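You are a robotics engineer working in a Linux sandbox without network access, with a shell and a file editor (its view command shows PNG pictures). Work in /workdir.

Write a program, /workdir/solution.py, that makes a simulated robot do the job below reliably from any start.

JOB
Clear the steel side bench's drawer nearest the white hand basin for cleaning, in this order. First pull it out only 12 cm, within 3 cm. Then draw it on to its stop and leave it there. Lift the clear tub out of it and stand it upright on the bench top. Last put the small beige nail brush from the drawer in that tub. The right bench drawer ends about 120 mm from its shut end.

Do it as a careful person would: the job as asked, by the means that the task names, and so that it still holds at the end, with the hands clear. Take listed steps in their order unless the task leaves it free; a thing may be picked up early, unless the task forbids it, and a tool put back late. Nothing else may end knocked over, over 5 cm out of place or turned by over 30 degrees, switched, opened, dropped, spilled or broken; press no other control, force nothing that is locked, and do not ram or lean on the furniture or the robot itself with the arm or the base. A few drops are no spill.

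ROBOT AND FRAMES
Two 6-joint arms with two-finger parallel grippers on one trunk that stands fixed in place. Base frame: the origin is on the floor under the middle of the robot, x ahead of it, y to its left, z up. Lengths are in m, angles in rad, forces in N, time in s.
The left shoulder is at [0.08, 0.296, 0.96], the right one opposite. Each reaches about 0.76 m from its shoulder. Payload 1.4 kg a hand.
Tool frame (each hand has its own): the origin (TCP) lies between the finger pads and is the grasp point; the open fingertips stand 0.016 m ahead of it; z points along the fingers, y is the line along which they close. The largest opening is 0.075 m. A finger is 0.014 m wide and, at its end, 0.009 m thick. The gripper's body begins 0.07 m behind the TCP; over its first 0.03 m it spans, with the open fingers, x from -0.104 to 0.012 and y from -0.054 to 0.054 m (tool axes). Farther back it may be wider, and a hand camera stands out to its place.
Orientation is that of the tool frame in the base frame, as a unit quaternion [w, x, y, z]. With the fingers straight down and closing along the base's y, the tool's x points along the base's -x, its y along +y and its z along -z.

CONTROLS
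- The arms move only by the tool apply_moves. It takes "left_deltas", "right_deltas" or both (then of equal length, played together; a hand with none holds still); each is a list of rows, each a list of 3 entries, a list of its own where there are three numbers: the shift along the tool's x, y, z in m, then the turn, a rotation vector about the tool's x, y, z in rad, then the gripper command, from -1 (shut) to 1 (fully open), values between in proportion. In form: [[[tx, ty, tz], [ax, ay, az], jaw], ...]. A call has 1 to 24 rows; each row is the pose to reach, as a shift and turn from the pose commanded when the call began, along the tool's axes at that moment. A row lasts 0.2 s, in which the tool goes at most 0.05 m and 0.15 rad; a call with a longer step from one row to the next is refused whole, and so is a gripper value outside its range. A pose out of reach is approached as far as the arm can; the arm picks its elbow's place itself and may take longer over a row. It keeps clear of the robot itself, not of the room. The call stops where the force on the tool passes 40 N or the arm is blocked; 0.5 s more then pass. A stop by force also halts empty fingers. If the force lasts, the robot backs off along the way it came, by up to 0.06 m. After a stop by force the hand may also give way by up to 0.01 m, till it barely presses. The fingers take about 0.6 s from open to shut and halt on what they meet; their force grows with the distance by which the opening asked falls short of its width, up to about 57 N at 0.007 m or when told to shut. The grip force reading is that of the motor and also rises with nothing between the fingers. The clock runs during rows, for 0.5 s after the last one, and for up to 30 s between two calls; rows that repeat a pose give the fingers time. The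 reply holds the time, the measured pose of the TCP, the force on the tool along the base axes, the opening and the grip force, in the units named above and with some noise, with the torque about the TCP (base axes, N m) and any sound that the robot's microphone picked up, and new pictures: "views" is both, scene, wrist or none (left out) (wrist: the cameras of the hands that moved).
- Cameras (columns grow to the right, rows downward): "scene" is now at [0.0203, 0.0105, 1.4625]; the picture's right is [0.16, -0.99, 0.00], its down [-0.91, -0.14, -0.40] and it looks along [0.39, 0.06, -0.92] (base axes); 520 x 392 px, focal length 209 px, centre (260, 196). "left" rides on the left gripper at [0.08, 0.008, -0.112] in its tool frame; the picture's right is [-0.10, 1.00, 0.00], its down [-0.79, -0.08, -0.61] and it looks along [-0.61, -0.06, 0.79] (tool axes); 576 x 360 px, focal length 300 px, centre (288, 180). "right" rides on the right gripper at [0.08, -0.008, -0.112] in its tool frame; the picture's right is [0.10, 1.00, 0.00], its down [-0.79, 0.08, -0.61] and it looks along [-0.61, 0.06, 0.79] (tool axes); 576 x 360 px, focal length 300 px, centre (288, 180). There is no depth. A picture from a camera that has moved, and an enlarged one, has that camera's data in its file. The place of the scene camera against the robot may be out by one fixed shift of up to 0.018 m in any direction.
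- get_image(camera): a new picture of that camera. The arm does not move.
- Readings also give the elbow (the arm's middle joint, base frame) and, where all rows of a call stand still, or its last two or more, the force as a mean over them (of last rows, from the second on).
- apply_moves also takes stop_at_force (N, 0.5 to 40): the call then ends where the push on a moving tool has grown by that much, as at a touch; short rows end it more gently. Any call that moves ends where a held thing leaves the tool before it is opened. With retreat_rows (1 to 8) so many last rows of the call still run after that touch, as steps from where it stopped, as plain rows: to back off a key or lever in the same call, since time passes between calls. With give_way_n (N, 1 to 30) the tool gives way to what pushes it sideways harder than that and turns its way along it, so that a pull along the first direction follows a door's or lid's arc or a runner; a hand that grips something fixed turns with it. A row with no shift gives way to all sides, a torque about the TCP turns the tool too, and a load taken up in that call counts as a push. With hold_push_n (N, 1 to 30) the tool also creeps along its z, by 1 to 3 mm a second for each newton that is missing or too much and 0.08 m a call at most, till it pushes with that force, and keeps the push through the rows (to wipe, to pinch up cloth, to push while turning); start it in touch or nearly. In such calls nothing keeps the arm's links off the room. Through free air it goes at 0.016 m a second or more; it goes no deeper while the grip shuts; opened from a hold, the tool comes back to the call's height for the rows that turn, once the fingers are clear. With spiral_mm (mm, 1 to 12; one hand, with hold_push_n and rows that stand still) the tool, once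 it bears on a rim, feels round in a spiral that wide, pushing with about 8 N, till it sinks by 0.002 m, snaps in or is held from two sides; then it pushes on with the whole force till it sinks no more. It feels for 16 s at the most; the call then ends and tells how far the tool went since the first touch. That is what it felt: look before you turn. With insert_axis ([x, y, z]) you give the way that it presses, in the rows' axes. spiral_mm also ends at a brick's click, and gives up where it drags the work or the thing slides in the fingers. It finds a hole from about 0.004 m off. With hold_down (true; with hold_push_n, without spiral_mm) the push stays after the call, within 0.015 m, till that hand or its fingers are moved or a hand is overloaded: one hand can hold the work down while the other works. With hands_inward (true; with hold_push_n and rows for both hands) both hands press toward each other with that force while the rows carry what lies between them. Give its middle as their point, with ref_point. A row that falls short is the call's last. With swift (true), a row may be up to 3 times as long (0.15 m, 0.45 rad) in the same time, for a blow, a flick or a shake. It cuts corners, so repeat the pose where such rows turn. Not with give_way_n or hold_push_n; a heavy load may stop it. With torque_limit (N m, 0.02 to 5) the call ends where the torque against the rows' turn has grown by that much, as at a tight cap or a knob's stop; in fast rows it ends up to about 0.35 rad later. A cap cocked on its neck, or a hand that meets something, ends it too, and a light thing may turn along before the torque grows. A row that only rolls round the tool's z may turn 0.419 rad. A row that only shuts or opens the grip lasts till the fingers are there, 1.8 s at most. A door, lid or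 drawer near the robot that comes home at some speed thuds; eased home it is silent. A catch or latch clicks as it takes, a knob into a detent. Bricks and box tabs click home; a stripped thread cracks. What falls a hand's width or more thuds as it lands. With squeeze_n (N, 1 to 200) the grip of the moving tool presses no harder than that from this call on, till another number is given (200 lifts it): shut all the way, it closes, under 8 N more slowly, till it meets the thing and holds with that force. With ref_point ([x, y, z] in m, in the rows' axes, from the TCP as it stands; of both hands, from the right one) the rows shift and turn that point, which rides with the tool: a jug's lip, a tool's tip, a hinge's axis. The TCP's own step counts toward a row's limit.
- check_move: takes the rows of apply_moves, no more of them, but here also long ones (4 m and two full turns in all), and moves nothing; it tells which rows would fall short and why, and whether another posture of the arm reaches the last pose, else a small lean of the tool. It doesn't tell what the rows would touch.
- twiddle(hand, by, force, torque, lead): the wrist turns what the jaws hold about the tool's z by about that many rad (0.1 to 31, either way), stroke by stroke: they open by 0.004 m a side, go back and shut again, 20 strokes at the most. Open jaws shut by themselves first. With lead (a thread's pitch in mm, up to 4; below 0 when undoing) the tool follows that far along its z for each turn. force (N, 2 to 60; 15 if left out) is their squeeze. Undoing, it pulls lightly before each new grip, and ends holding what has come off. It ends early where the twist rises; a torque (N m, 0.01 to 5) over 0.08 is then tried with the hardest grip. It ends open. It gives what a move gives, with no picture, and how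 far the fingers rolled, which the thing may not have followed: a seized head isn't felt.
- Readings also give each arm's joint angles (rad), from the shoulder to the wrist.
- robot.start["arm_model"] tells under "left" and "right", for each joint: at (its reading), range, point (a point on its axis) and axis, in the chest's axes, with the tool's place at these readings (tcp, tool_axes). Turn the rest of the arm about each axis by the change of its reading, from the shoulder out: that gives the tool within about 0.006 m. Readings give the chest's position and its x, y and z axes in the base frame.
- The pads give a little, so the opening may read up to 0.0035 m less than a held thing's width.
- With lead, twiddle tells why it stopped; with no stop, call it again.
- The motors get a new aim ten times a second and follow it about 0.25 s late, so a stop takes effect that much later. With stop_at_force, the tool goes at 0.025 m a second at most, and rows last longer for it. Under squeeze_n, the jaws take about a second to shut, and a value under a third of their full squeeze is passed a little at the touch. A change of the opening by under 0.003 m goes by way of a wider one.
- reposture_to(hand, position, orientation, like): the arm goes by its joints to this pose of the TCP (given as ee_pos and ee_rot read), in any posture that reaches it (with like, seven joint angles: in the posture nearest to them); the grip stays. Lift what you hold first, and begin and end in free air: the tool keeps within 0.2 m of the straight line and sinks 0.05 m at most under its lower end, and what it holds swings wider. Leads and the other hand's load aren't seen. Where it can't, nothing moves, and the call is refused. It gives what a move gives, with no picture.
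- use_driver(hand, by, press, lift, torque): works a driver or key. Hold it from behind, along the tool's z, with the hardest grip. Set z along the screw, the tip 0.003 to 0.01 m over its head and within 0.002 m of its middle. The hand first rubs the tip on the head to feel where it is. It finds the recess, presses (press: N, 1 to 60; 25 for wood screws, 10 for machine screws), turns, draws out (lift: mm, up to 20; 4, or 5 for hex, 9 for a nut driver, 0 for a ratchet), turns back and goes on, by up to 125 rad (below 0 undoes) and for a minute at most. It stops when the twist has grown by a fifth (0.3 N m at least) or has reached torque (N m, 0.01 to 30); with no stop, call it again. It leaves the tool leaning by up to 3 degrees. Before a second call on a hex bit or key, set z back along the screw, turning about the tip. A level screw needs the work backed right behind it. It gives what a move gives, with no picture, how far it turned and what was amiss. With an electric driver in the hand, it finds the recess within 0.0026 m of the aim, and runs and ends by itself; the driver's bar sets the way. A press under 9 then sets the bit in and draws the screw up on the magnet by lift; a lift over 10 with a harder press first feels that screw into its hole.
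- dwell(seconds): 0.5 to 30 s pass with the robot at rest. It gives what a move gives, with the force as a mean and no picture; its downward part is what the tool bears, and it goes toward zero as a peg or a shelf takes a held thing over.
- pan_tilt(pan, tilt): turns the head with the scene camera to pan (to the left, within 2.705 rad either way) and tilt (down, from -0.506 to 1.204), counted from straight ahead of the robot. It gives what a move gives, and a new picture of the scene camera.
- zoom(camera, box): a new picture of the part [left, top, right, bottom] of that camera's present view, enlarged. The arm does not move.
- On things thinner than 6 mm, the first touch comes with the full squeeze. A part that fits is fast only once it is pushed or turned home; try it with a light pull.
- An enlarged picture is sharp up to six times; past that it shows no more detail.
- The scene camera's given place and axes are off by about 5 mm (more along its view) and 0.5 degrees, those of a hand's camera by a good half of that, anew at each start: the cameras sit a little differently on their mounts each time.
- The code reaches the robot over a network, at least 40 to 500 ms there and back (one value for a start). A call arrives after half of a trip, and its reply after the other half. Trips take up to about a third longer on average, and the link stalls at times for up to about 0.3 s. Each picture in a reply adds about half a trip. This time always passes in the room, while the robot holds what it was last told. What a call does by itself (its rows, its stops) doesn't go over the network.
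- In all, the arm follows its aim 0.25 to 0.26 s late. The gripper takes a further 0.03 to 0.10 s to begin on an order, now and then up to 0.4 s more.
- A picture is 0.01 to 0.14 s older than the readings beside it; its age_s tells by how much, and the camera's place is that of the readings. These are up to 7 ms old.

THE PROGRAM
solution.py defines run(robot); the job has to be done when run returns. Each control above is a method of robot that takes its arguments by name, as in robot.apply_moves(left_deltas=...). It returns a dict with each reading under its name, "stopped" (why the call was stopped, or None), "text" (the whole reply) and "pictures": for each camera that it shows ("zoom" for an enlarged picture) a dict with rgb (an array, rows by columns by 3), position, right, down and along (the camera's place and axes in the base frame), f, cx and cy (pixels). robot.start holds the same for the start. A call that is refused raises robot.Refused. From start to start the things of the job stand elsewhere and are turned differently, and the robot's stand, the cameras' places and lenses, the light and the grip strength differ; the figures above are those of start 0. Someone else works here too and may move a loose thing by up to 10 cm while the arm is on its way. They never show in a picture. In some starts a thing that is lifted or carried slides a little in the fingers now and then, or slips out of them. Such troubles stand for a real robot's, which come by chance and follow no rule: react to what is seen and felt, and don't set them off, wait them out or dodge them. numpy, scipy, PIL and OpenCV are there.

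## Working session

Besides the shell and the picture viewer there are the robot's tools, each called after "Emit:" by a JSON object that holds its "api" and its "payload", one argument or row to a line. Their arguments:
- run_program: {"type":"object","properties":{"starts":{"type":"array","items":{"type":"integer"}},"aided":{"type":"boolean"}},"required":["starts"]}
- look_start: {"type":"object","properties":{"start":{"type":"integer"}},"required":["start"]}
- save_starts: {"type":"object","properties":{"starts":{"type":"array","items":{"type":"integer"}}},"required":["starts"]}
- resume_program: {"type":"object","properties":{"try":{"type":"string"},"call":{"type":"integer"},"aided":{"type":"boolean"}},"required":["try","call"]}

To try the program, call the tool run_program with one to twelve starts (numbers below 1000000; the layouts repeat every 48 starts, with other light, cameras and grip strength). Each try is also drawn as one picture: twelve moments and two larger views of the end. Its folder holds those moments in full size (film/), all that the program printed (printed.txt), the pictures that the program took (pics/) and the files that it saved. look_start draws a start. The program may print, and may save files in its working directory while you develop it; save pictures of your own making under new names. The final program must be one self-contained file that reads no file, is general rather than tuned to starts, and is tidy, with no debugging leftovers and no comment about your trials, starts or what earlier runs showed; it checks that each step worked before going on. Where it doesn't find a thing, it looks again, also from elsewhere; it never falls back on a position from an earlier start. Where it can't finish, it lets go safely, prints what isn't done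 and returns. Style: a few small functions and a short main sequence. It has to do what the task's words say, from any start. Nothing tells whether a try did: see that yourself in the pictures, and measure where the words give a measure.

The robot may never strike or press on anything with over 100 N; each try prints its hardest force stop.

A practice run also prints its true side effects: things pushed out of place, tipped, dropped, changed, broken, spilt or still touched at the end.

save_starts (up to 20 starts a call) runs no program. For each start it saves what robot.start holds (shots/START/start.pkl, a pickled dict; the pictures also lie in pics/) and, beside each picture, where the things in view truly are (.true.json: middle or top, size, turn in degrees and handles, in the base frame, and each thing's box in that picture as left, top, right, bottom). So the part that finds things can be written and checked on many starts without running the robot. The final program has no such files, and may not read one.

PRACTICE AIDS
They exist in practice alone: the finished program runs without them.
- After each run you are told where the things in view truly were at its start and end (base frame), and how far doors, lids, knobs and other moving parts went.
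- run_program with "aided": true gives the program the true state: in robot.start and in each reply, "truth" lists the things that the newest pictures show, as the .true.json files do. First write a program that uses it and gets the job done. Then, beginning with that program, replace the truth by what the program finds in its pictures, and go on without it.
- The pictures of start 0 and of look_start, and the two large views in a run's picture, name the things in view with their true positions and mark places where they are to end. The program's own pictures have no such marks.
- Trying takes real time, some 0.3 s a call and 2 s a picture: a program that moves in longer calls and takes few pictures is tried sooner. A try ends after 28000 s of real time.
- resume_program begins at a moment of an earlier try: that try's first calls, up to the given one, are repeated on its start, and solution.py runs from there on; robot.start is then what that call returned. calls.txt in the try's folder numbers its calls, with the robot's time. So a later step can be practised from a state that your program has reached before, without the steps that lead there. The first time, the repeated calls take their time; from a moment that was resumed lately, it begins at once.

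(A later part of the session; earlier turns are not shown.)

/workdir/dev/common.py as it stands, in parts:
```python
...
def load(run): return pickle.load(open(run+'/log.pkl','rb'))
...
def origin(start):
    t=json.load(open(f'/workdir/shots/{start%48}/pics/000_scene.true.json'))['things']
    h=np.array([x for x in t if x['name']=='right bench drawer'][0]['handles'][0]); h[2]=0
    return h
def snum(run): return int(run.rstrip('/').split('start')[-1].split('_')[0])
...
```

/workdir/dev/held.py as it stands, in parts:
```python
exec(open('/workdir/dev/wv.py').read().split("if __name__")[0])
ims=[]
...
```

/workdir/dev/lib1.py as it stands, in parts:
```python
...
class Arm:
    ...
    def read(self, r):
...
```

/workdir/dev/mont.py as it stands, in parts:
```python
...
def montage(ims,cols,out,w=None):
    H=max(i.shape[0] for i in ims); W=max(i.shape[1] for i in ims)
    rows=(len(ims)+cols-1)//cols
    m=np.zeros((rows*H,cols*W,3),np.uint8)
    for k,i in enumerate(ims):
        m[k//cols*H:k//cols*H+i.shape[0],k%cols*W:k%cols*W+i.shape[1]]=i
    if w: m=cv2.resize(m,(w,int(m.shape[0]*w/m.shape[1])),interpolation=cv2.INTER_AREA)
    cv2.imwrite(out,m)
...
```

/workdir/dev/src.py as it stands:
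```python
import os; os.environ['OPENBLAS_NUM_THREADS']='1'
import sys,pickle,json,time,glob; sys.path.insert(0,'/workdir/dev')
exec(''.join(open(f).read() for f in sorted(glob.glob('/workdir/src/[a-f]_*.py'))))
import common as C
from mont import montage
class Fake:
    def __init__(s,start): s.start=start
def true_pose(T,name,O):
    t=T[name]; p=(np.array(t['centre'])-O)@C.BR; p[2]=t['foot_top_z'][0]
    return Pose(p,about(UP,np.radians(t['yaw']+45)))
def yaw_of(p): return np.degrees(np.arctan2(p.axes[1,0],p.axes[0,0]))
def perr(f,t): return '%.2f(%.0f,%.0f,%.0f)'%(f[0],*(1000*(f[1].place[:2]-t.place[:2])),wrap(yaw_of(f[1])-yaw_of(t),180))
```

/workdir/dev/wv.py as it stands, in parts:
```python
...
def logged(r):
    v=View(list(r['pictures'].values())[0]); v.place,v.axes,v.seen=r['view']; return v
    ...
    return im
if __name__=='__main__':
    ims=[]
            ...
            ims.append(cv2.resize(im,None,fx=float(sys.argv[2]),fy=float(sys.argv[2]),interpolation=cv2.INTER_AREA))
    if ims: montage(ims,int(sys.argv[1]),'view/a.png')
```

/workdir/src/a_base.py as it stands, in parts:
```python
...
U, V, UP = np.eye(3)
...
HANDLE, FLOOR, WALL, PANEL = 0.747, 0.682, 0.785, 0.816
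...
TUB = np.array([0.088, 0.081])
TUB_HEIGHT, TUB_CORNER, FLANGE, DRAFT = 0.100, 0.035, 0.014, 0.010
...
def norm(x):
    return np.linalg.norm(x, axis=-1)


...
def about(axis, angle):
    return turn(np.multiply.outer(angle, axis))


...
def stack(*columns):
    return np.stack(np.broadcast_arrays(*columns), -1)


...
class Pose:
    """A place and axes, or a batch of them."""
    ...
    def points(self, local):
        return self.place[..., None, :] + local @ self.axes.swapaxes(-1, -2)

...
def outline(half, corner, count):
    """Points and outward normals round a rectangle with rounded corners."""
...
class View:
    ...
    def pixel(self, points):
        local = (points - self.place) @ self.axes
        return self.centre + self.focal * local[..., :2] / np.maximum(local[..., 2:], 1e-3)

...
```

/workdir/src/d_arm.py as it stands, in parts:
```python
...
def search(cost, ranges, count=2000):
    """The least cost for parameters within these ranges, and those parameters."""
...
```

Emit:
{"api": "run_program", "payload": {
  "starts": [0,1,3,5,7,9,12,14,17,26,27,33],
  "aided": true
}}

```text
start 0: the program ran to its end; ended at 113 s after 50 calls; force stops 0; side effects: spare gastro tub was dropped, not set down; picture: runs/022_start0/film.png
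truly, at the start (base frame, m): right bench drawer middle [0.787, 0.142, 0.714], slid to 0.0 (shut 0.0, open 0.36); steel pan middle [0.496, 0.422, 0.91], turned -45.0 degrees; middle bench drawer middle [0.5, 0.429, 0.714], slid to 0.0 (shut 0.0, open 0.36); flour scoop middle [0.325, 0.591, 0.887], turned -43.0 degrees
truly, at the end (base frame, m): right bench drawer middle [0.533, -0.112, 0.714], slid to 0.36 (shut 0.0, open 0.36); clear tub middle [0.473, -0.139, 0.747], turned -31.0 degrees; side bench top [0.544, 0.544, 0.86], turned -135.0 degrees; nail brush middle [0.407, -0.04, 0.698], turned 88.0 degrees; flour scoop middle [0.325, 0.591, 0.887], turned -43.0 degrees; steel pan middle [0.496, 0.422, 0.91], turned -45.0 degrees; tray of chicken breast middle [0.162, 0.752, 0.884], turned -47.0 degrees; middle bench drawer middle [0.5, 0.429, 0.714], slid to 0.0 (shut 0.0, open 0.36)
truly, parts that move: right bench drawer slides from 0 (shut) to 360 (open) mm: 0 at the start, 0 to 360 on the way, 360 at the end; middle bench drawer slides from 0 (shut) to 360 (open) mm: 0 at the start, 0 to 0 on the way, 0 at the end
tub [ 0.074 -0.207  0.731] 0 [0.681, 0.781] found
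drop from 0.62 at 6 0.0
tub [-0.023 -0.214  0.747] 15 [0.676, 0.817] found
END out 0.36 tub [-0.023 -0.214  0.676] 15 brush [-0.117  0.023  0.005]

start 1: the program ran to its end; ended at 233 s after 105 calls; force stops 0; side effects: spare gastro tub tipped; picture: runs/022_start1/film.png
truly, at the start (base frame, m): right bench drawer middle [0.822, 0.178, 0.714], slid to 0.0 (shut 0.0, open 0.36); steel pan middle [0.532, 0.457, 0.91], turned -45.0 degrees; middle bench drawer middle [0.535, 0.465, 0.714], slid to 0.0 (shut 0.0, open 0.36)
truly, at the end (base frame, m): right bench drawer middle [0.568, -0.077, 0.714], slid to 0.3599 (shut 0.0, open 0.36); clear tub middle [0.561, -0.178, 0.751], turned -68.0 degrees; side bench top [0.58, 0.58, 0.86], turned -135.0 degrees; nail brush middle [0.538, 0.079, 0.698], turned -23.0 degrees; steel pan middle [0.532, 0.457, 0.91], turned -45.0 degrees; flour scoop middle [0.36, 0.626, 0.887], turned -43.0 degrees; steel mixing bowl middle [0.854, 0.246, 0.922], turned -45.0 degrees; middle bench drawer middle [0.535, 0.465, 0.714], slid to 0.0 (shut 0.0, open 0.36)
truly, parts that move: right bench drawer slides from 0 (shut) to 360 (open) mm: 0 at the start, 0 to 360 on the way, 359.9 at the end; middle bench drawer slides from 0 (shut) to 360 (open) mm: 0 at the start, 0 to 0 on the way, 0 at the end
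tub [ 0.023 -0.136  0.731] 0 [0.681, 0.781] found
drop from 0.64 at 3 0.0001
tub [ 0.072 -0.221  0.731] 0 [0.681, 0.781] found
drop from 0.91 at 3 0.0001
tub [-0.077 -0.169  0.731] 0 [0.681, 0.781] found
drop from 0.79 at 6 0.0
tub [ 0.066 -0.231  0.751] 78 [0.661, 0.84] not found
END out 0.3599 tub [ 0.066 -0.231  0.661] 78 brush [-0.198  0.165  0.02 ]

start 3: the program ran to its end; ended at 196 s after 92 calls; force stops 0; side effects: spare gastro tub was dropped, not set down; picture: runs/022_start3/film.png
truly, at the start (base frame, m): right bench drawer middle [0.787, 0.213, 0.714], slid to 0.0 (shut 0.0, open 0.36); steel pan middle [0.496, 0.492, 0.91], turned -45.0 degrees; middle bench drawer middle [0.5, 0.5, 0.714], slid to 0.0 (shut 0.0, open 0.36)
truly, at the end (base frame, m): right bench drawer middle [0.534, -0.04, 0.714], slid to 0.3583 (shut 0.0, open 0.36); clear tub middle [0.532, -0.124, 0.731], turned 142.0 degrees; side bench top [0.544, 0.615, 0.86], turned -135.0 degrees; nail brush middle [0.393, 0.001, 0.698], turned 155.0 degrees; steel pan middle [0.496, 0.492, 0.91], turned -45.0 degrees; flour scoop middle [0.325, 0.662, 0.887], turned -43.0 degrees; middle bench drawer middle [0.5, 0.5, 0.714], slid to 0.0 (shut 0.0, open 0.36)
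truly, parts that move: right bench drawer slides from 0 (shut) to 360 (open) mm: 0 at the start, 0 to 360 on the way, 358.3 at the end; middle bench drawer slides from 0 (shut) to 360 (open) mm: 0 at the start, 0 to 0 on the way, 0 at the end
tub [ 0.051 -0.02   0.731] 0 [0.681, 0.781] found
the left arm was stopped (stopped in row 9 (left hand): the held thing left the tool; the commanded pose is now the measured one)
tub [ 0.044 -0.099  0.731] 0 [0.681, 0.781] found
the right arm was stopped (stopped in row 12 (right hand): the held thing left the tool; the commanded pose is now the measured one)
tub [-0.018 -0.074  0.731] 0 [0.681, 0.781] found
drop from 0.96 at 1 0.0179
tub [ 0.058 -0.212  0.731] 0 [0.681, 0.781] found
END out 0.3583 tub [ 0.058 -0.212  0.681] 0 brush [-0.187 -0.01   0.   ]

start 5: the program ran to its end; ended at 242 s after 95 calls; force stops 0; side effects: spare gastro tub was dropped, not set down; picture: runs/022_start5/film.png
truly, at the start (base frame, m): right bench drawer middle [0.822, 0.107, 0.714], slid to 0.0 (shut 0.0, open 0.36); steel pan middle [0.532, 0.386, 0.91], turned -45.0 degrees; flour scoop middle [0.36, 0.556, 0.887], turned -43.0 degrees; middle bench drawer middle [0.535, 0.394, 0.714], slid to 0.0 (shut 0.0, open 0.36)
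truly, at the end (base frame, m): right bench drawer middle [0.569, -0.147, 0.714], slid to 0.3591 (shut 0.0, open 0.36); clear tub middle [0.609, -0.233, 0.737], turned -19.0 degrees; side bench top [0.58, 0.509, 0.86], turned -135.0 degrees; nail brush middle [0.525, 0.012, 0.698], turned 15.0 degrees; flour scoop middle [0.36, 0.556, 0.887], turned -43.0 degrees; steel pan middle [0.532, 0.386, 0.91], turned -45.0 degrees; tray of chicken breast middle [0.198, 0.716, 0.884], turned -47.0 degrees; middle bench drawer middle [0.535, 0.394, 0.714], slid to 0.0 (shut 0.0, open 0.36); left bench drawer middle [0.248, 0.681, 0.714], slid to 0.0 (shut 0.0, open 0.36)
truly, parts that move: right bench drawer slides from 0 (shut) to 360 (open) mm: 0 at the start, 0 to 360 on the way, 359.1 at the end; middle bench drawer slides from 0 (shut) to 360 (open) mm: 0 at the start, 0 to 0 on the way, 0 at the end; left bench drawer slides from 0 (shut) to 360 (open) mm: 0 at the start, 0 to 0 on the way, 0 at the end
tub [ 0.039 -0.037  0.731] 0 [0.681, 0.781] found
drop from 0.94 at 1 0.018
tub [-0.067 -0.155  0.731] 0 [0.681, 0.781] found
drop from 1.0 at 1 0.0172
tub [-0.059 -0.191  0.731] 0 [0.681, 0.781] found
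drop from 0.79 at 6 0.0001
tub [ 0.089 -0.185  0.737] 5 [0.678, 0.795] found
END out 0.3591 tub [ 0.089 -0.185  0.678] 5 brush [-0.233  0.114  0.003]

start 7: the program ran to its end; ended at 224 s after 96 calls; force stops 0; side effects: spare gastro tub was dropped, not set down; picture: runs/022_start7/film.png
truly, at the start (base frame, m): right bench drawer middle [0.787, 0.142, 0.714], slid to 0.0 (shut 0.0, open 0.36); steel pan middle [0.496, 0.422, 0.91], turned -45.0 degrees; middle bench drawer middle [0.5, 0.429, 0.714], slid to 0.0 (shut 0.0, open 0.36)
truly, at the end (base frame, m): right bench drawer middle [0.533, -0.112, 0.714], slid to 0.3593 (shut 0.0, open 0.36); clear tub middle [0.498, -0.066, 0.731], turned 78.0 degrees; side bench top [0.544, 0.544, 0.86], turned -135.0 degrees; nail brush middle [0.443, 0.018, 0.698], turned 37.0 degrees; steel pan middle [0.496, 0.422, 0.91], turned -45.0 degrees; flour scoop middle [0.325, 0.591, 0.887], turned -43.0 degrees; middle bench drawer middle [0.5, 0.429, 0.714], slid to 0.0 (shut 0.0, open 0.36)
truly, parts that move: right bench drawer slides from 0 (shut) to 360 (open) mm: 0 at the start, 0 to 360 on the way, 359.3 at the end; middle bench drawer slides from 0 (shut) to 360 (open) mm: 0 at the start, 0 to 0 on the way, 0 at the end
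tub [ 0.05  -0.216  0.731] 0 [0.681, 0.781] found
drop from 0.71 at 1 0.0179
tub [-0.003 -0.168  0.731] 0 [0.681, 0.781] found
drop from 0.62 at 1 0.0173
tub [ 0.004 -0.219  0.737] 4 [0.678, 0.796] found
drop from 0.8 at 1 0.0165
tub [-0.057 -0.145  0.731] 0 [0.681, 0.781] found
END out 0.3593 tub [-0.057 -0.145  0.681] 0 brush [-0.098  0.021  0.   ]

start 9: the program ran to its end; ended at 186 s after 83 calls; force stops 0; side effects: spare gastro tub tipped; picture: runs/022_start9/film.png
truly, at the start (base frame, m): right bench drawer middle [0.787, 0.142, 0.714], slid to 0.0 (shut 0.0, open 0.36); steel pan middle [0.496, 0.422, 0.91], turned -45.0 degrees; middle bench drawer middle [0.5, 0.429, 0.714], slid to 0.0 (shut 0.0, open 0.36)
truly, at the end (base frame, m): right bench drawer middle [0.533, -0.112, 0.714], slid to 0.36 (shut 0.0, open 0.36); clear tub middle [0.584, -0.123, 0.758], turned 115.0 degrees; side bench top [0.544, 0.544, 0.86], turned -135.0 degrees; nail brush middle [0.402, -0.057, 0.698], turned 75.0 degrees; flour scoop middle [0.325, 0.591, 0.887], turned -43.0 degrees; steel pan middle [0.496, 0.422, 0.91], turned -45.0 degrees; middle bench drawer middle [0.5, 0.429, 0.714], slid to 0.0 (shut 0.0, open 0.36); tea towel middle [0.669, 0.684, 0.863]
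truly, parts that move: right bench drawer slides from 0 (shut) to 360 (open) mm: 0 at the start, 0 to 360 on the way, 360 at the end; middle bench drawer slides from 0 (shut) to 360 (open) mm: 0 at the start, 0 to 0 on the way, 0 at the end
tub [ 0.031 -0.089  0.731] 0 [0.681, 0.781] found
drop from 0.95 at 1 0.0181
tub [-0.046 -0.107  0.731] 0 [0.681, 0.781] found
drop from 0.64 at 6 0.0
tub [ 0.044 -0.124  0.758] 78 [0.661, 0.854] not found
END out 0.36 tub [ 0.044 -0.124  0.661] 78 brush [-0.175 -0.082  0.02 ]

start 12: the program ran to its end; ended at 229 s after 91 calls; force stops 0; side effects: spare gastro tub was dropped, not set down; picture: runs/022_start12/film.png
truly, at the start (base frame, m): right bench drawer middle [0.787, 0.142, 0.714], slid to 0.0 (shut 0.0, open 0.36); steel pan middle [0.496, 0.422, 0.91], turned -45.0 degrees; middle bench drawer middle [0.5, 0.429, 0.714], slid to 0.0 (shut 0.0, open 0.36)
truly, at the end (base frame, m): right bench drawer middle [0.533, -0.112, 0.714], slid to 0.3593 (shut 0.0, open 0.36); clear tub middle [0.574, -0.086, 0.731], turned -20.0 degrees; side bench top [0.544, 0.544, 0.86], turned -135.0 degrees; nail brush middle [0.434, -0.17, 0.698], turned 94.0 degrees; steel pan middle [0.496, 0.422, 0.91], turned -45.0 degrees; flour scoop middle [0.325, 0.591, 0.887], turned -43.0 degrees; middle bench drawer middle [0.5, 0.429, 0.714], slid to 0.0 (shut 0.0, open 0.36); tray of chicken breast middle [0.162, 0.752, 0.884], turned -47.0 degrees; tea towel middle [0.669, 0.684, 0.863]
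truly, parts that move: right bench drawer slides from 0 (shut) to 360 (open) mm: 0 at the start, 0 to 360 on the way, 359.3 at the end; middle bench drawer slides from 0 (shut) to 360 (open) mm: 0 at the start, 0 to 0 on the way, 0 at the end
tub [ 0.025 -0.091  0.731] 0 [0.681, 0.781] found
drop from 0.82 at 1 0.0181
tub [-0.047 -0.129  0.731] 0 [0.681, 0.781] found
drop from 0.63 at 3 0.0001
tub [ 0.051 -0.156  0.731] 0 [0.681, 0.781] found
the fingers missed the tub
tub [ 0.011 -0.105  0.731] 0 [0.681, 0.781] found
END out 0.3593 tub [ 0.011 -0.105  0.681] 0 brush [-0.04  -0.158  0.   ]

start 14: the program ran to its end; ended at 154 s after 65 calls; force stops 0; side effects: spare gastro tub tipped; spare gastro tub was dropped, not set down; picture: runs/022_start14/film.png
truly, at the start (base frame, m): right bench drawer middle [0.752, 0.178, 0.714], slid to 0.0 (shut 0.0, open 0.36); steel pan middle [0.461, 0.457, 0.91], turned -45.0 degrees; middle bench drawer middle [0.465, 0.465, 0.714], slid to 0.0 (shut 0.0, open 0.36)
truly, at the end (base frame, m): right bench drawer middle [0.498, -0.077, 0.714], slid to 0.3594 (shut 0.0, open 0.36); clear tub middle [0.585, -0.071, 0.758], turned -136.0 degrees; side bench top [0.509, 0.58, 0.86], turned -135.0 degrees; nail brush middle [0.362, -0.032, 0.698], turned -144.0 degrees; steel pan middle [0.461, 0.457, 0.91], turned -45.0 degrees; flour scoop middle [0.289, 0.626, 0.887], turned -43.0 degrees; middle bench drawer middle [0.465, 0.465, 0.714], slid to 0.0 (shut 0.0, open 0.36)
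truly, parts that move: right bench drawer slides from 0 (shut) to 360 (open) mm: 0 at the start, 0 to 360 on the way, 359.4 at the end; middle bench drawer slides from 0 (shut) to 360 (open) mm: 0 at the start, 0 to 0 on the way, 0 at the end
tub [ 0.042 -0.197  0.731] 0 [0.681, 0.781] found
drop from 0.64 at 3 0.0
tub [ 0.058 -0.088  0.758] 78 [0.661, 0.854] not found
END out 0.3594 tub [ 0.058 -0.088  0.661] 78 brush [-0.185 -0.13   0.02 ]

start 17: the program ran to its end; ended at 247 s after 108 calls; force stops 0; side effects: spare gastro tub tipped; spare gastro tub was dropped, not set down; picture: runs/022_start17/film.png
truly, at the start (base frame, m): right bench drawer middle [0.787, 0.142, 0.714], slid to 0.0 (shut 0.0, open 0.36); steel pan middle [0.496, 0.422, 0.91], turned -45.0 degrees; middle bench drawer middle [0.5, 0.429, 0.714], slid to 0.0 (shut 0.0, open 0.36)
truly, at the end (base frame, m): right bench drawer middle [0.533, -0.112, 0.714], slid to 0.36 (shut 0.0, open 0.36); clear tub middle [0.493, -0.173, 0.765], turned 110.0 degrees; side bench top [0.544, 0.544, 0.86], turned -135.0 degrees; nail brush middle [0.452, 0.022, 0.698], turned -155.0 degrees; steel pan middle [0.496, 0.422, 0.91], turned -45.0 degrees; flour scoop middle [0.325, 0.591, 0.887], turned -43.0 degrees; middle bench drawer middle [0.5, 0.429, 0.714], slid to 0.0 (shut 0.0, open 0.36)
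truly, parts that move: right bench drawer slides from 0 (shut) to 360 (open) mm: 0 at the start, 0 to 360 on the way, 360 at the end; middle bench drawer slides from 0 (shut) to 360 (open) mm: 0 at the start, 0 to 0 on the way, 0 at the end
tub [ 0.069 -0.081  0.731] 0 [0.681, 0.781] found
drop from 0.64 at 1 0.0181
tub [ 0.009 -0.124  0.731] 0 [0.681, 0.781] found
drop from 0.86 at 1 0.0179
tub [-0.057 -0.15   0.731] 0 [0.681, 0.781] found
drop from 0.82 at 3 0.0
tub [ 0.015 -0.224  0.765] 79 [0.638, 0.891] not found
END out 0.36 tub [ 0.015 -0.224  0.638] 79 brush [-0.167  0.109  0.043]

start 26: the program ran to its end; ended at 223 s after 101 calls; force stops 0; side effects: spare gastro tub was dropped, not set down; picture: runs/022_start26/film.png
truly, at the start (base frame, m): right bench drawer middle [0.787, 0.284, 0.714], slid to 0.0 (shut 0.0, open 0.36); steel pan middle [0.496, 0.563, 0.91], turned -45.0 degrees; middle bench drawer middle [0.5, 0.571, 0.714], slid to 0.0 (shut 0.0, open 0.36); flour scoop middle [0.325, 0.732, 0.887], turned -43.0 degrees
truly, at the end (base frame, m): right bench drawer middle [0.535, 0.032, 0.714], slid to 0.3561 (shut 0.0, open 0.36); clear tub middle [0.554, -0.063, 0.731], turned 21.0 degrees; nail brush middle [0.54, 0.124, 0.698], turned -103.0 degrees; steel pan middle [0.496, 0.563, 0.91], turned -45.0 degrees; flour scoop middle [0.325, 0.732, 0.887], turned -43.0 degrees; middle bench drawer middle [0.5, 0.571, 0.714], slid to 0.0 (shut 0.0, open 0.36)
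truly, parts that move: right bench drawer slides from 0 (shut) to 360 (open) mm: 0 at the start, 0 to 360 on the way, 356.1 at the end; middle bench drawer slides from 0 (shut) to 360 (open) mm: 0 at the start, 0 to 0 on the way, 0 at the end
tub [ 0.1   -0.054  0.731] 0 [0.681, 0.781] found
drop from 0.63 at 3 0.0
tub [ 0.115 -0.204  0.737] 6 [0.679, 0.795] found
drop from 0.72 at 3 0.0003
tub [ 0.1   -0.105  0.737] 5 [0.678, 0.795] found
drop from 0.78 at 3 0.0
tub [ 0.081 -0.204  0.731] 0 [0.681, 0.781] found
END out 0.3561 tub [ 0.081 -0.204  0.681] 0 brush [-0.142  0.122  0.   ]

start 27: the program ran to its end; ended at 231 s after 96 calls; force stops 0; side effects: none; picture: runs/022_start27/film.png
truly, at the start (base frame, m): right bench drawer middle [0.752, 0.178, 0.714], slid to 0.0 (shut 0.0, open 0.36); steel pan middle [0.461, 0.457, 0.91], turned -45.0 degrees; middle bench drawer middle [0.465, 0.465, 0.714], slid to 0.0 (shut 0.0, open 0.36)
truly, at the end (base frame, m): right bench drawer middle [0.498, -0.076, 0.714], slid to 0.3585 (shut 0.0, open 0.36); clear tub middle [0.474, 0.015, 0.746], turned -79.0 degrees; side bench top [0.509, 0.58, 0.86], turned -135.0 degrees; nail brush middle [0.36, 0.015, 0.698], turned 46.0 degrees; steel pan middle [0.461, 0.457, 0.91], turned -45.0 degrees; flour scoop middle [0.289, 0.626, 0.887], turned -43.0 degrees; middle bench drawer middle [0.465, 0.465, 0.714], slid to 0.0 (shut 0.0, open 0.36)
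truly, parts that move: right bench drawer slides from 0 (shut) to 360 (open) mm: 0 at the start, 0 to 360 on the way, 358.5 at the end; middle bench drawer slides from 0 (shut) to 360 (open) mm: 0 at the start, 0 to 0 on the way, 0 at the end
tub [ 0.041 -0.088  0.731] 0 [0.681, 0.781] found
drop from 0.97 at 1 0.0184
tub [-0.028 -0.12   0.731] 0 [0.681, 0.781] found
drop from 0.65 at 1 0.017
tub [-0.007 -0.187  0.731] 0 [0.681, 0.781] found
drop from 0.71 at 6 0.0007
tub [-0.081 -0.105  0.746] 17 [0.675, 0.818] found
END out 0.3585 tub [-0.081 -0.105  0.675] 17 brush [-0.081 -0.081  0.006]

start 33: the program ran to its end; ended at 138 s after 62 calls; force stops 0; side effects: spare gastro tub tipped; picture: runs/022_start33/film.png
truly, at the start (base frame, m): right bench drawer middle [0.787, 0.142, 0.714], slid to 0.0 (shut 0.0, open 0.36); steel pan middle [0.496, 0.422, 0.91], turned -45.0 degrees; middle bench drawer middle [0.5, 0.429, 0.714], slid to 0.0 (shut 0.0, open 0.36)
truly, at the end (base frame, m): right bench drawer middle [0.533, -0.112, 0.714], slid to 0.3599 (shut 0.0, open 0.36); clear tub middle [0.566, -0.16, 0.758], turned -119.0 degrees; side bench top [0.544, 0.544, 0.86], turned -135.0 degrees; nail brush middle [0.4, -0.065, 0.698], turned -161.0 degrees; steel pan middle [0.496, 0.422, 0.91], turned -45.0 degrees; flour scoop middle [0.325, 0.591, 0.887], turned -43.0 degrees; middle bench drawer middle [0.5, 0.429, 0.714], slid to 0.0 (shut 0.0, open 0.36)
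truly, parts that move: right bench drawer slides from 0 (shut) to 360 (open) mm: 0 at the start, 0 to 360 on the way, 359.9 at the end; middle bench drawer slides from 0 (shut) to 360 (open) mm: 0 at the start, 0 to 0 on the way, 0 at the end
tub [ 0.02  -0.215  0.731] 0 [0.681, 0.781] found
drop from 0.64 at 3 0.0004
tub [ 0.057 -0.163  0.758] 78 [0.661, 0.854] not found
END out 0.3599 tub [ 0.057 -0.163  0.661] 78 brush [-0.185 -0.05   0.02 ]
```

```bash
cd /workdir; grep -h reposture runs/022_start{0,1,3}/detail.txt | head -8; cat > dev/ly.py <<'E'
exec(open('/workdir/dev/wv.py').read().split("if __name__")[0])
RUNS=['020_start38','021_start38','022_start1','022_start9','022_start14','022_start17','022_start33']
def samples(runs=RUNS):
    out=[]
    for run in runs:
        L=C.load('runs/'+run); O=C.origin(C.snum(run))
        idx=[i for i,(n,r) in enumerate(L) if 'view' in r and C.tr(r).get('clear tub',{}).get('tilt',0)>60 and 'find' in n][:6]
        t=C.tr(L[idx[0]][1])['clear tub']
        out.append((run,[logged(L[i][1]) for i in idx[::2]],(np.array(t['centre'])-O)@C.BR,t))
    return out
try: S=pickle.load(open('/workdir/dev/ly.pkl','rb'))
except Exception: S=samples(); pickle.dump(S,open('/workdir/dev/ly.pkl','wb'))
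if __name__=='__main__':
    ims=[]
    for run,views,c,t in S[2:]:
        for v in views:
            im=v.rgb[:,:,::-1].copy(); cv2.circle(im,v.pixel(c).astype(int).tolist(),3,(0,0,255),-1); im=cv2.resize(im,(int(270*im.shape[1]/im.shape[0]),270)); cv2.putText(im,run,(3,14),0,0.5,(0,255,255),1); ims.append(im)
    montage(ims,3,'view/a.png')
E
python3 dev/ly.py
```

```text
   19 #6 reposture left [ 1.  2. -2.] []
   24 #8 reposture right [-0.  1. -0.] []
   63 #25 reposture right [-1. -0.  3.] []
  111 #48 reposture right [1. 0. 2.] []
   16 #5 reposture left [1. 1. 0.] []
   21 #7 reposture right [-1. -1. -0.] []
   58 #24 reposture right [-0. -0.  3.] []
  107 #48 reposture right [ 0. -0.  2.] []
```

View /workdir/view/a.png

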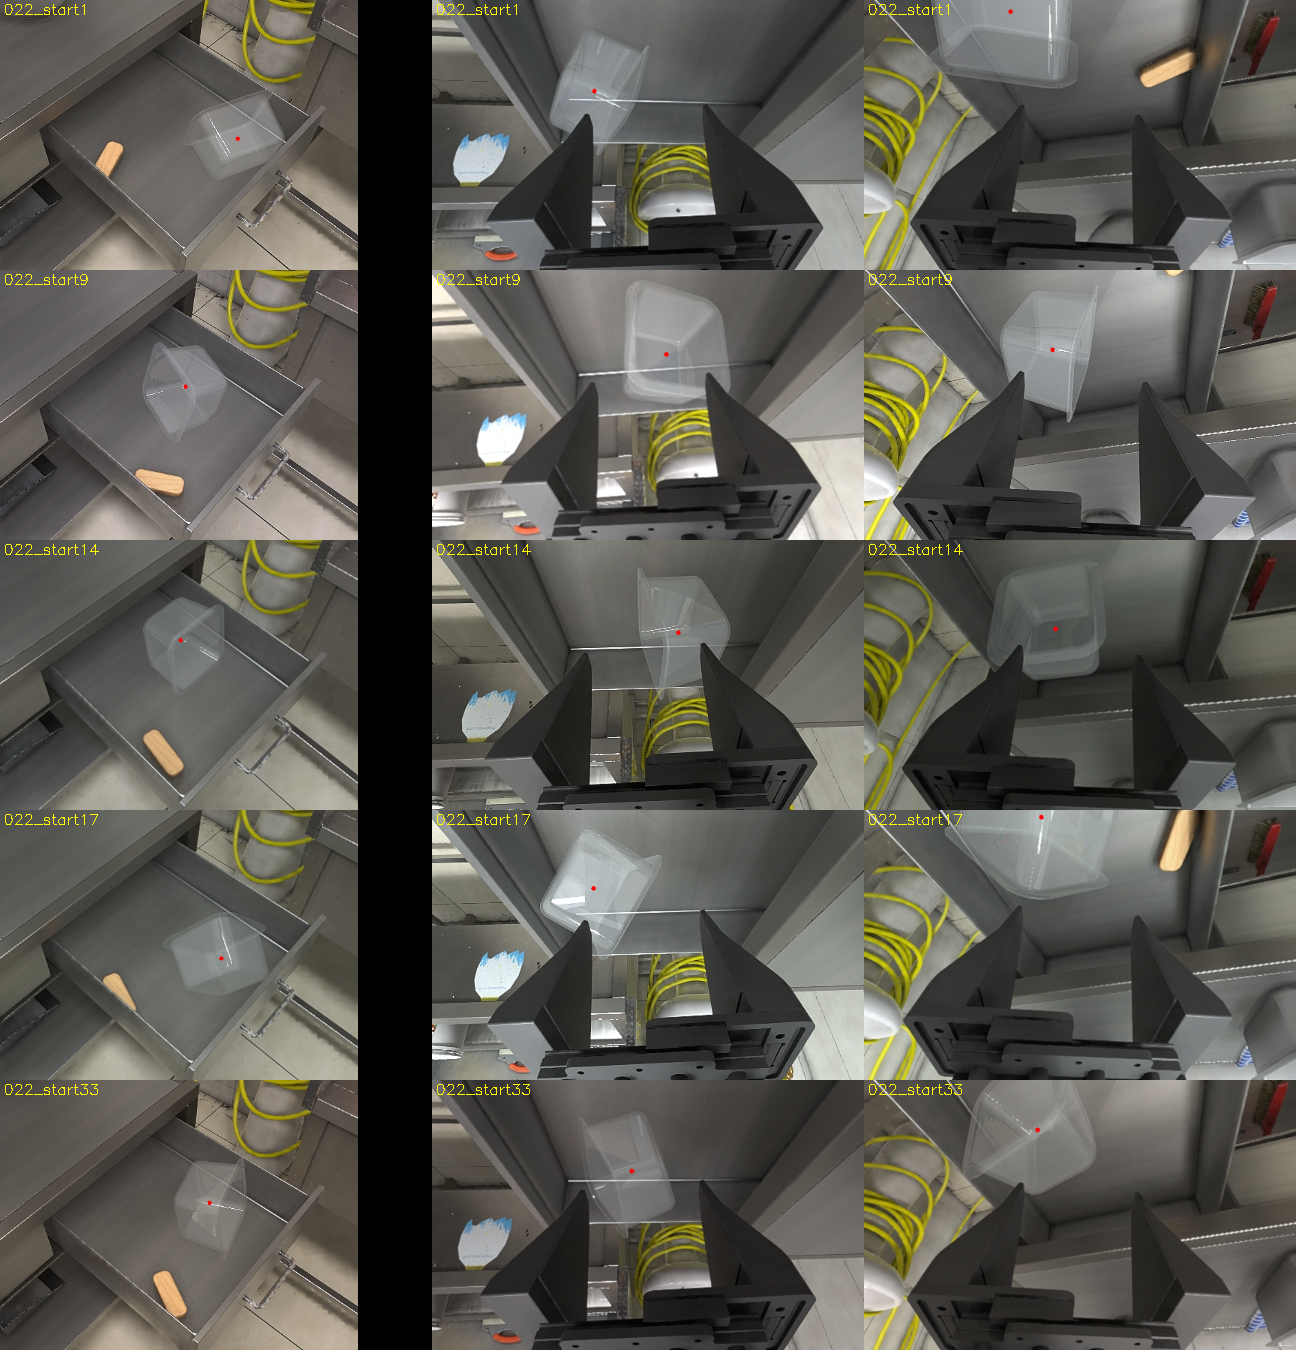

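```bash
cd /workdir; cat > dev/ly2.py <<'E'
exec(open('/workdir/dev/ly.py').read().split("if __name__")[0])
def ring(inset,z): return outline(TUB-inset,TUB_CORNER-inset*float(os.environ.get('CI',0.5)),4)[0]+z*UP
LIP=ring(0,TUB_HEIGHT-0.002); SHELL=np.r_[ring(FLANGE,TUB_HEIGHT),ring(FLANGE+DRAFT,0.003)]
DIRS=about(UP,np.linspace(0,2*np.pi,24,endpoint=False))[:,:2,0]
def hull(view,poses,pts):
    px=view.pixel(poses.points(pts)).astype(np.float32)
    return np.take_along_axis(px,(px@DIRS.T.astype(np.float32)).argmax(-2)[...,None],-2)
def layers_of(view,blur):
    im=cv2.GaussianBlur(np.log(view.rgb.mean(2)+10).astype(np.float32),(0,0),blur)
    s=np.dstack(np.gradient(im)[::-1]); seen=cv2.erode(view.seen.astype(np.float32),np.ones((5,5)))
    return np.dstack([s*(seen/(float(os.environ.get('CT',0.015))/blur**.5+norm(s)))[...,None],seen]).astype(np.float32)
def flux(view,layers,poses):
    tot=seen=per=0
    for pts in (LIP,SHELL):
        c=hull(view,poses,pts); e=np.roll(c,-1,-2)-c
        p=(c[...,None,:]+np.linspace(0.1,0.9,5,dtype=np.float32)[:,None]*e[...,None,:]).reshape(len(c),-1,2)
        s=np.concatenate([cv2.remap(layers,q,None,cv2.INTER_LINEAR) for q in np.array_split(p,1+len(p)//30000)]).reshape(len(c),-1,5,3).mean(2)
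        l=norm(e); tot=tot+(e[...,0]*s[...,1]-e[...,1]*s[...,0]).sum(-1); seen=seen+(l*s[...,2]).sum(-1); per=per+l.sum(-1)
    return tot/np.sqrt(per*np.maximum(seen,0.4*per))
def lying(u,v,heading,roll):
    axes=about(UP,heading)@about(U,1.36)@about(UP,roll)
    mid=axes[...,2]*TUB_HEIGHT/2
    return Pose(stack(u-mid[...,0],v-mid[...,1],FLOOR-(LIP@axes[...,2,:,None]).min((-1,-2))),axes)
def fit(views,count=20000):
    Ls=[(v,layers_of(v,1.5),layers_of(v,5)) for v in views]
    Ls=[(v,(a+b)/2) for v,a,b in Ls]
    cost=lambda *x:-sum(flux(v,l,lying(*x)) for v,l in Ls)/len(views)
    c,x=search(cost,[(-0.13,0.13),(-0.27,0.0),(-3.3,3.3),(-0.2,3.3)],count)
    return -c,lying(*x),x
if __name__=='__main__':
    ims=[]
    for run,views,c,t in S:
        line=run[4:].ljust(8)
        for vs in (views,views[:1],views[1:2],views[2:]):
            t0=time.time(); s,p,x=fit(vs)
            line+=' | %.2f %s %4.0f %3.0f'%(s,np.round(1000*(p.points(0.05*UP[None])[0]-c)).astype(int),np.degrees(x[2]),np.degrees(x[3]))
            if vs is views:
                line+=' %.0fs'%(time.time()-t0)
                for v in views:
                    im=v.rgb[:,:,::-1].copy()
                    for pts,col in ((LIP,(0,0,255)),(SHELL,(0,255,0))):
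                        cv2.polylines(im,[np.rint(hull(v,p,pts)).astype(np.int32)],True,col,1)
                    q=v.pixel(c).astype(int); im=cv2.getRectSubPix(im,(300,300),q.astype(float).tolist()); ims.append(cv2.resize(im,(230,230)))
        print(line)
    montage(ims,6,'view/a.png')
E
python3 dev/ly2.py
```

```text
Traceback (most recent call last):
  File "/workdir/dev/ly2.py", line 1, in <module>
    exec(open('/workdir/dev/ly.py').read().split("if __name__")[0])
    ~~~~^^^^^^^^^^^^^^^^^^^^^^^^^^^^^^^^^^^^^^^^^^^^^^^^^^^^^^^^^^^
  File "<string>", line 1
    exec(open('/workdir/dev/wv.py').read().split("
                                                 ^
SyntaxError: unterminated string literal (detected at line 1)
```

View /workdir/view/a.png

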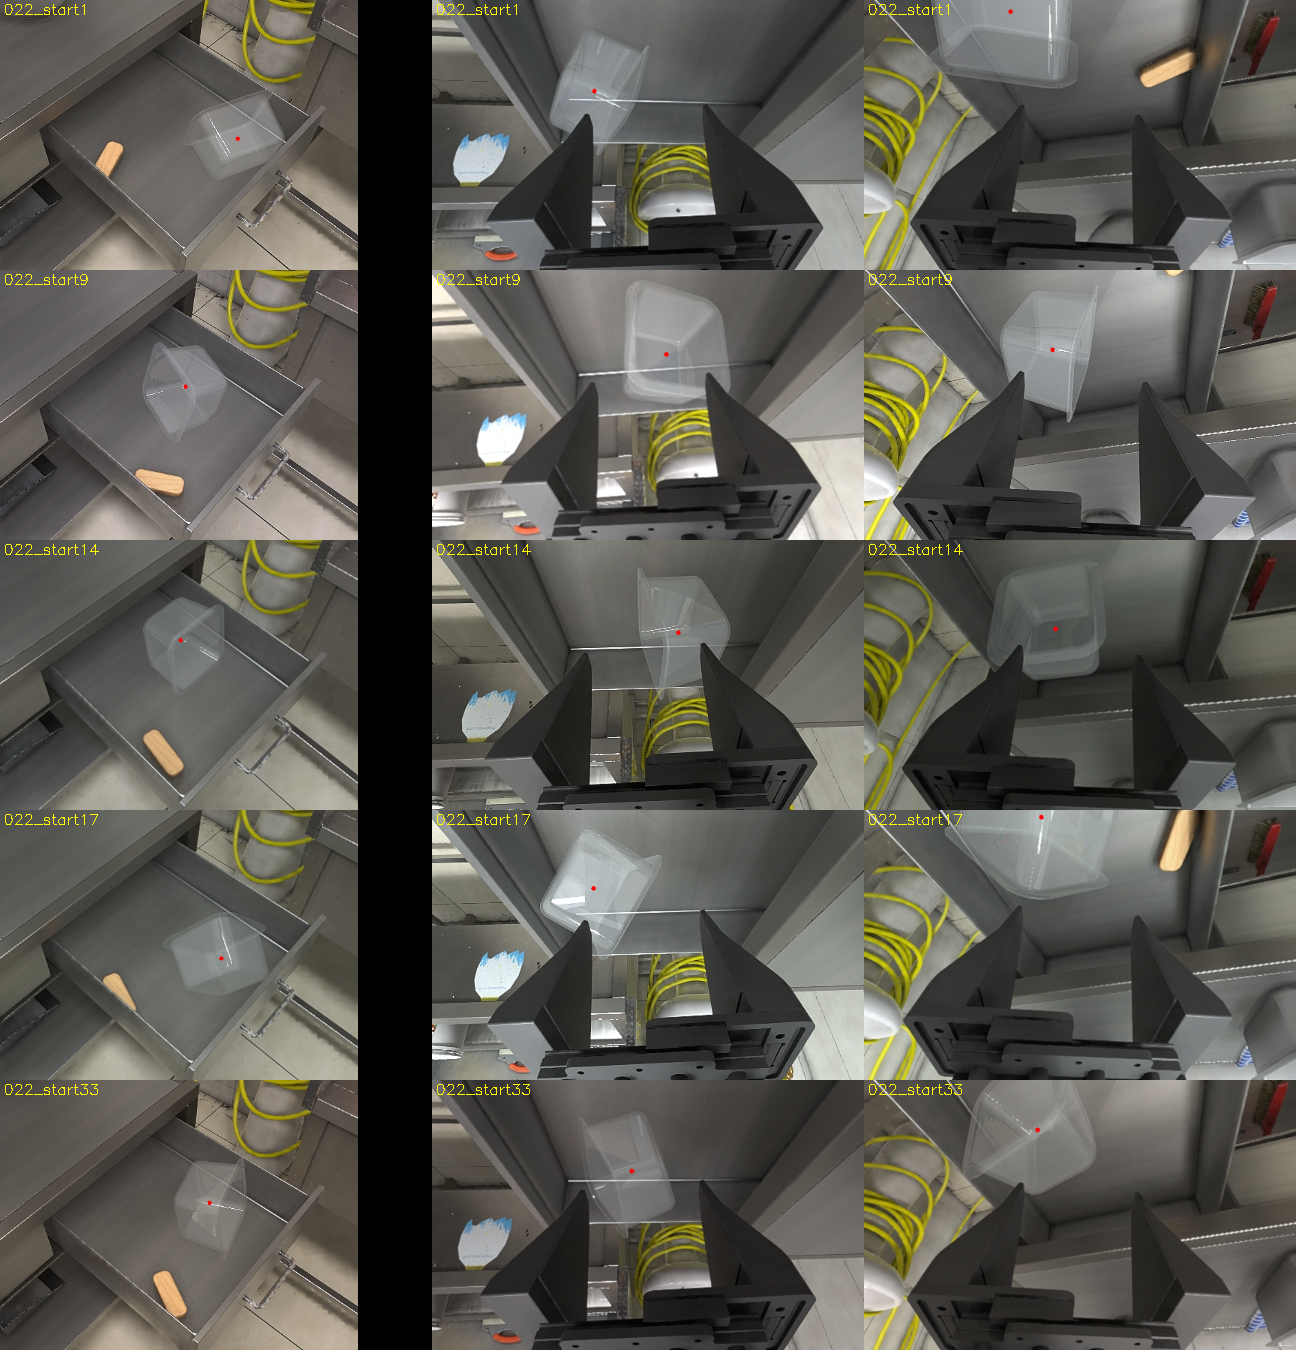

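```bash
cd /workdir; sed -i '1s/.*/exec(open("\/workdir\/dev\/ly.py").read().rsplit("\\nif __name__",1)[0])/' dev/ly2.py; python3 dev/ly2.py
```

```text
start38  | 0.47 [0 1 1]  -38  89 8s | 0.55 [-1  1  0]  -36  89 | 0.56 [ 4 -1  1]  -38  91 | 0.41 [ 7 94  1]  -31 171
start38  | 0.42 [-3 -2  1]  183 181 11s | 0.49 [-4 -8 21]  181  65 | 0.49 [-2 -1  2]  186 182 | 0.48 [-4 -6  0]  185 180
start1   | 0.47 [-5 -2  0]  155  -0 9s | 0.50 [-7 -4  9]  155  87 | 0.55 [-7 -2  2]  155  -2 | 0.37 [-133   84   23] -109 124
start9   | 0.57 [1 1 2] -109  92 9s | 0.61 [-2 -3  1] -111  91 | 0.60 [-1  0  1] -111  92 | 0.55 [2 2 1] -109  91
start14  | 0.56 [-2 -1  0]   -2  90 10s | 0.64 [-3  0  0]   -1  90 | 0.56 [-5 -1  1]   -2  91 | 0.53 [-3 -4  1]    0  89
start17  | 0.42 [-6 -7  8]  143  40 10s | 0.50 [-8 -6  9]  143  47 | 0.54 [-4 -6  8]  140  39 | 0.50 [-87  95   9] -109 121
start33  | 0.46 [-2 -2  1]   12  91 9s | 0.52 [-2  0  4]   13  95 | 0.50 [ 17 -35  13] -115 112 | 0.48 [-2 -3  2]   13  93
```

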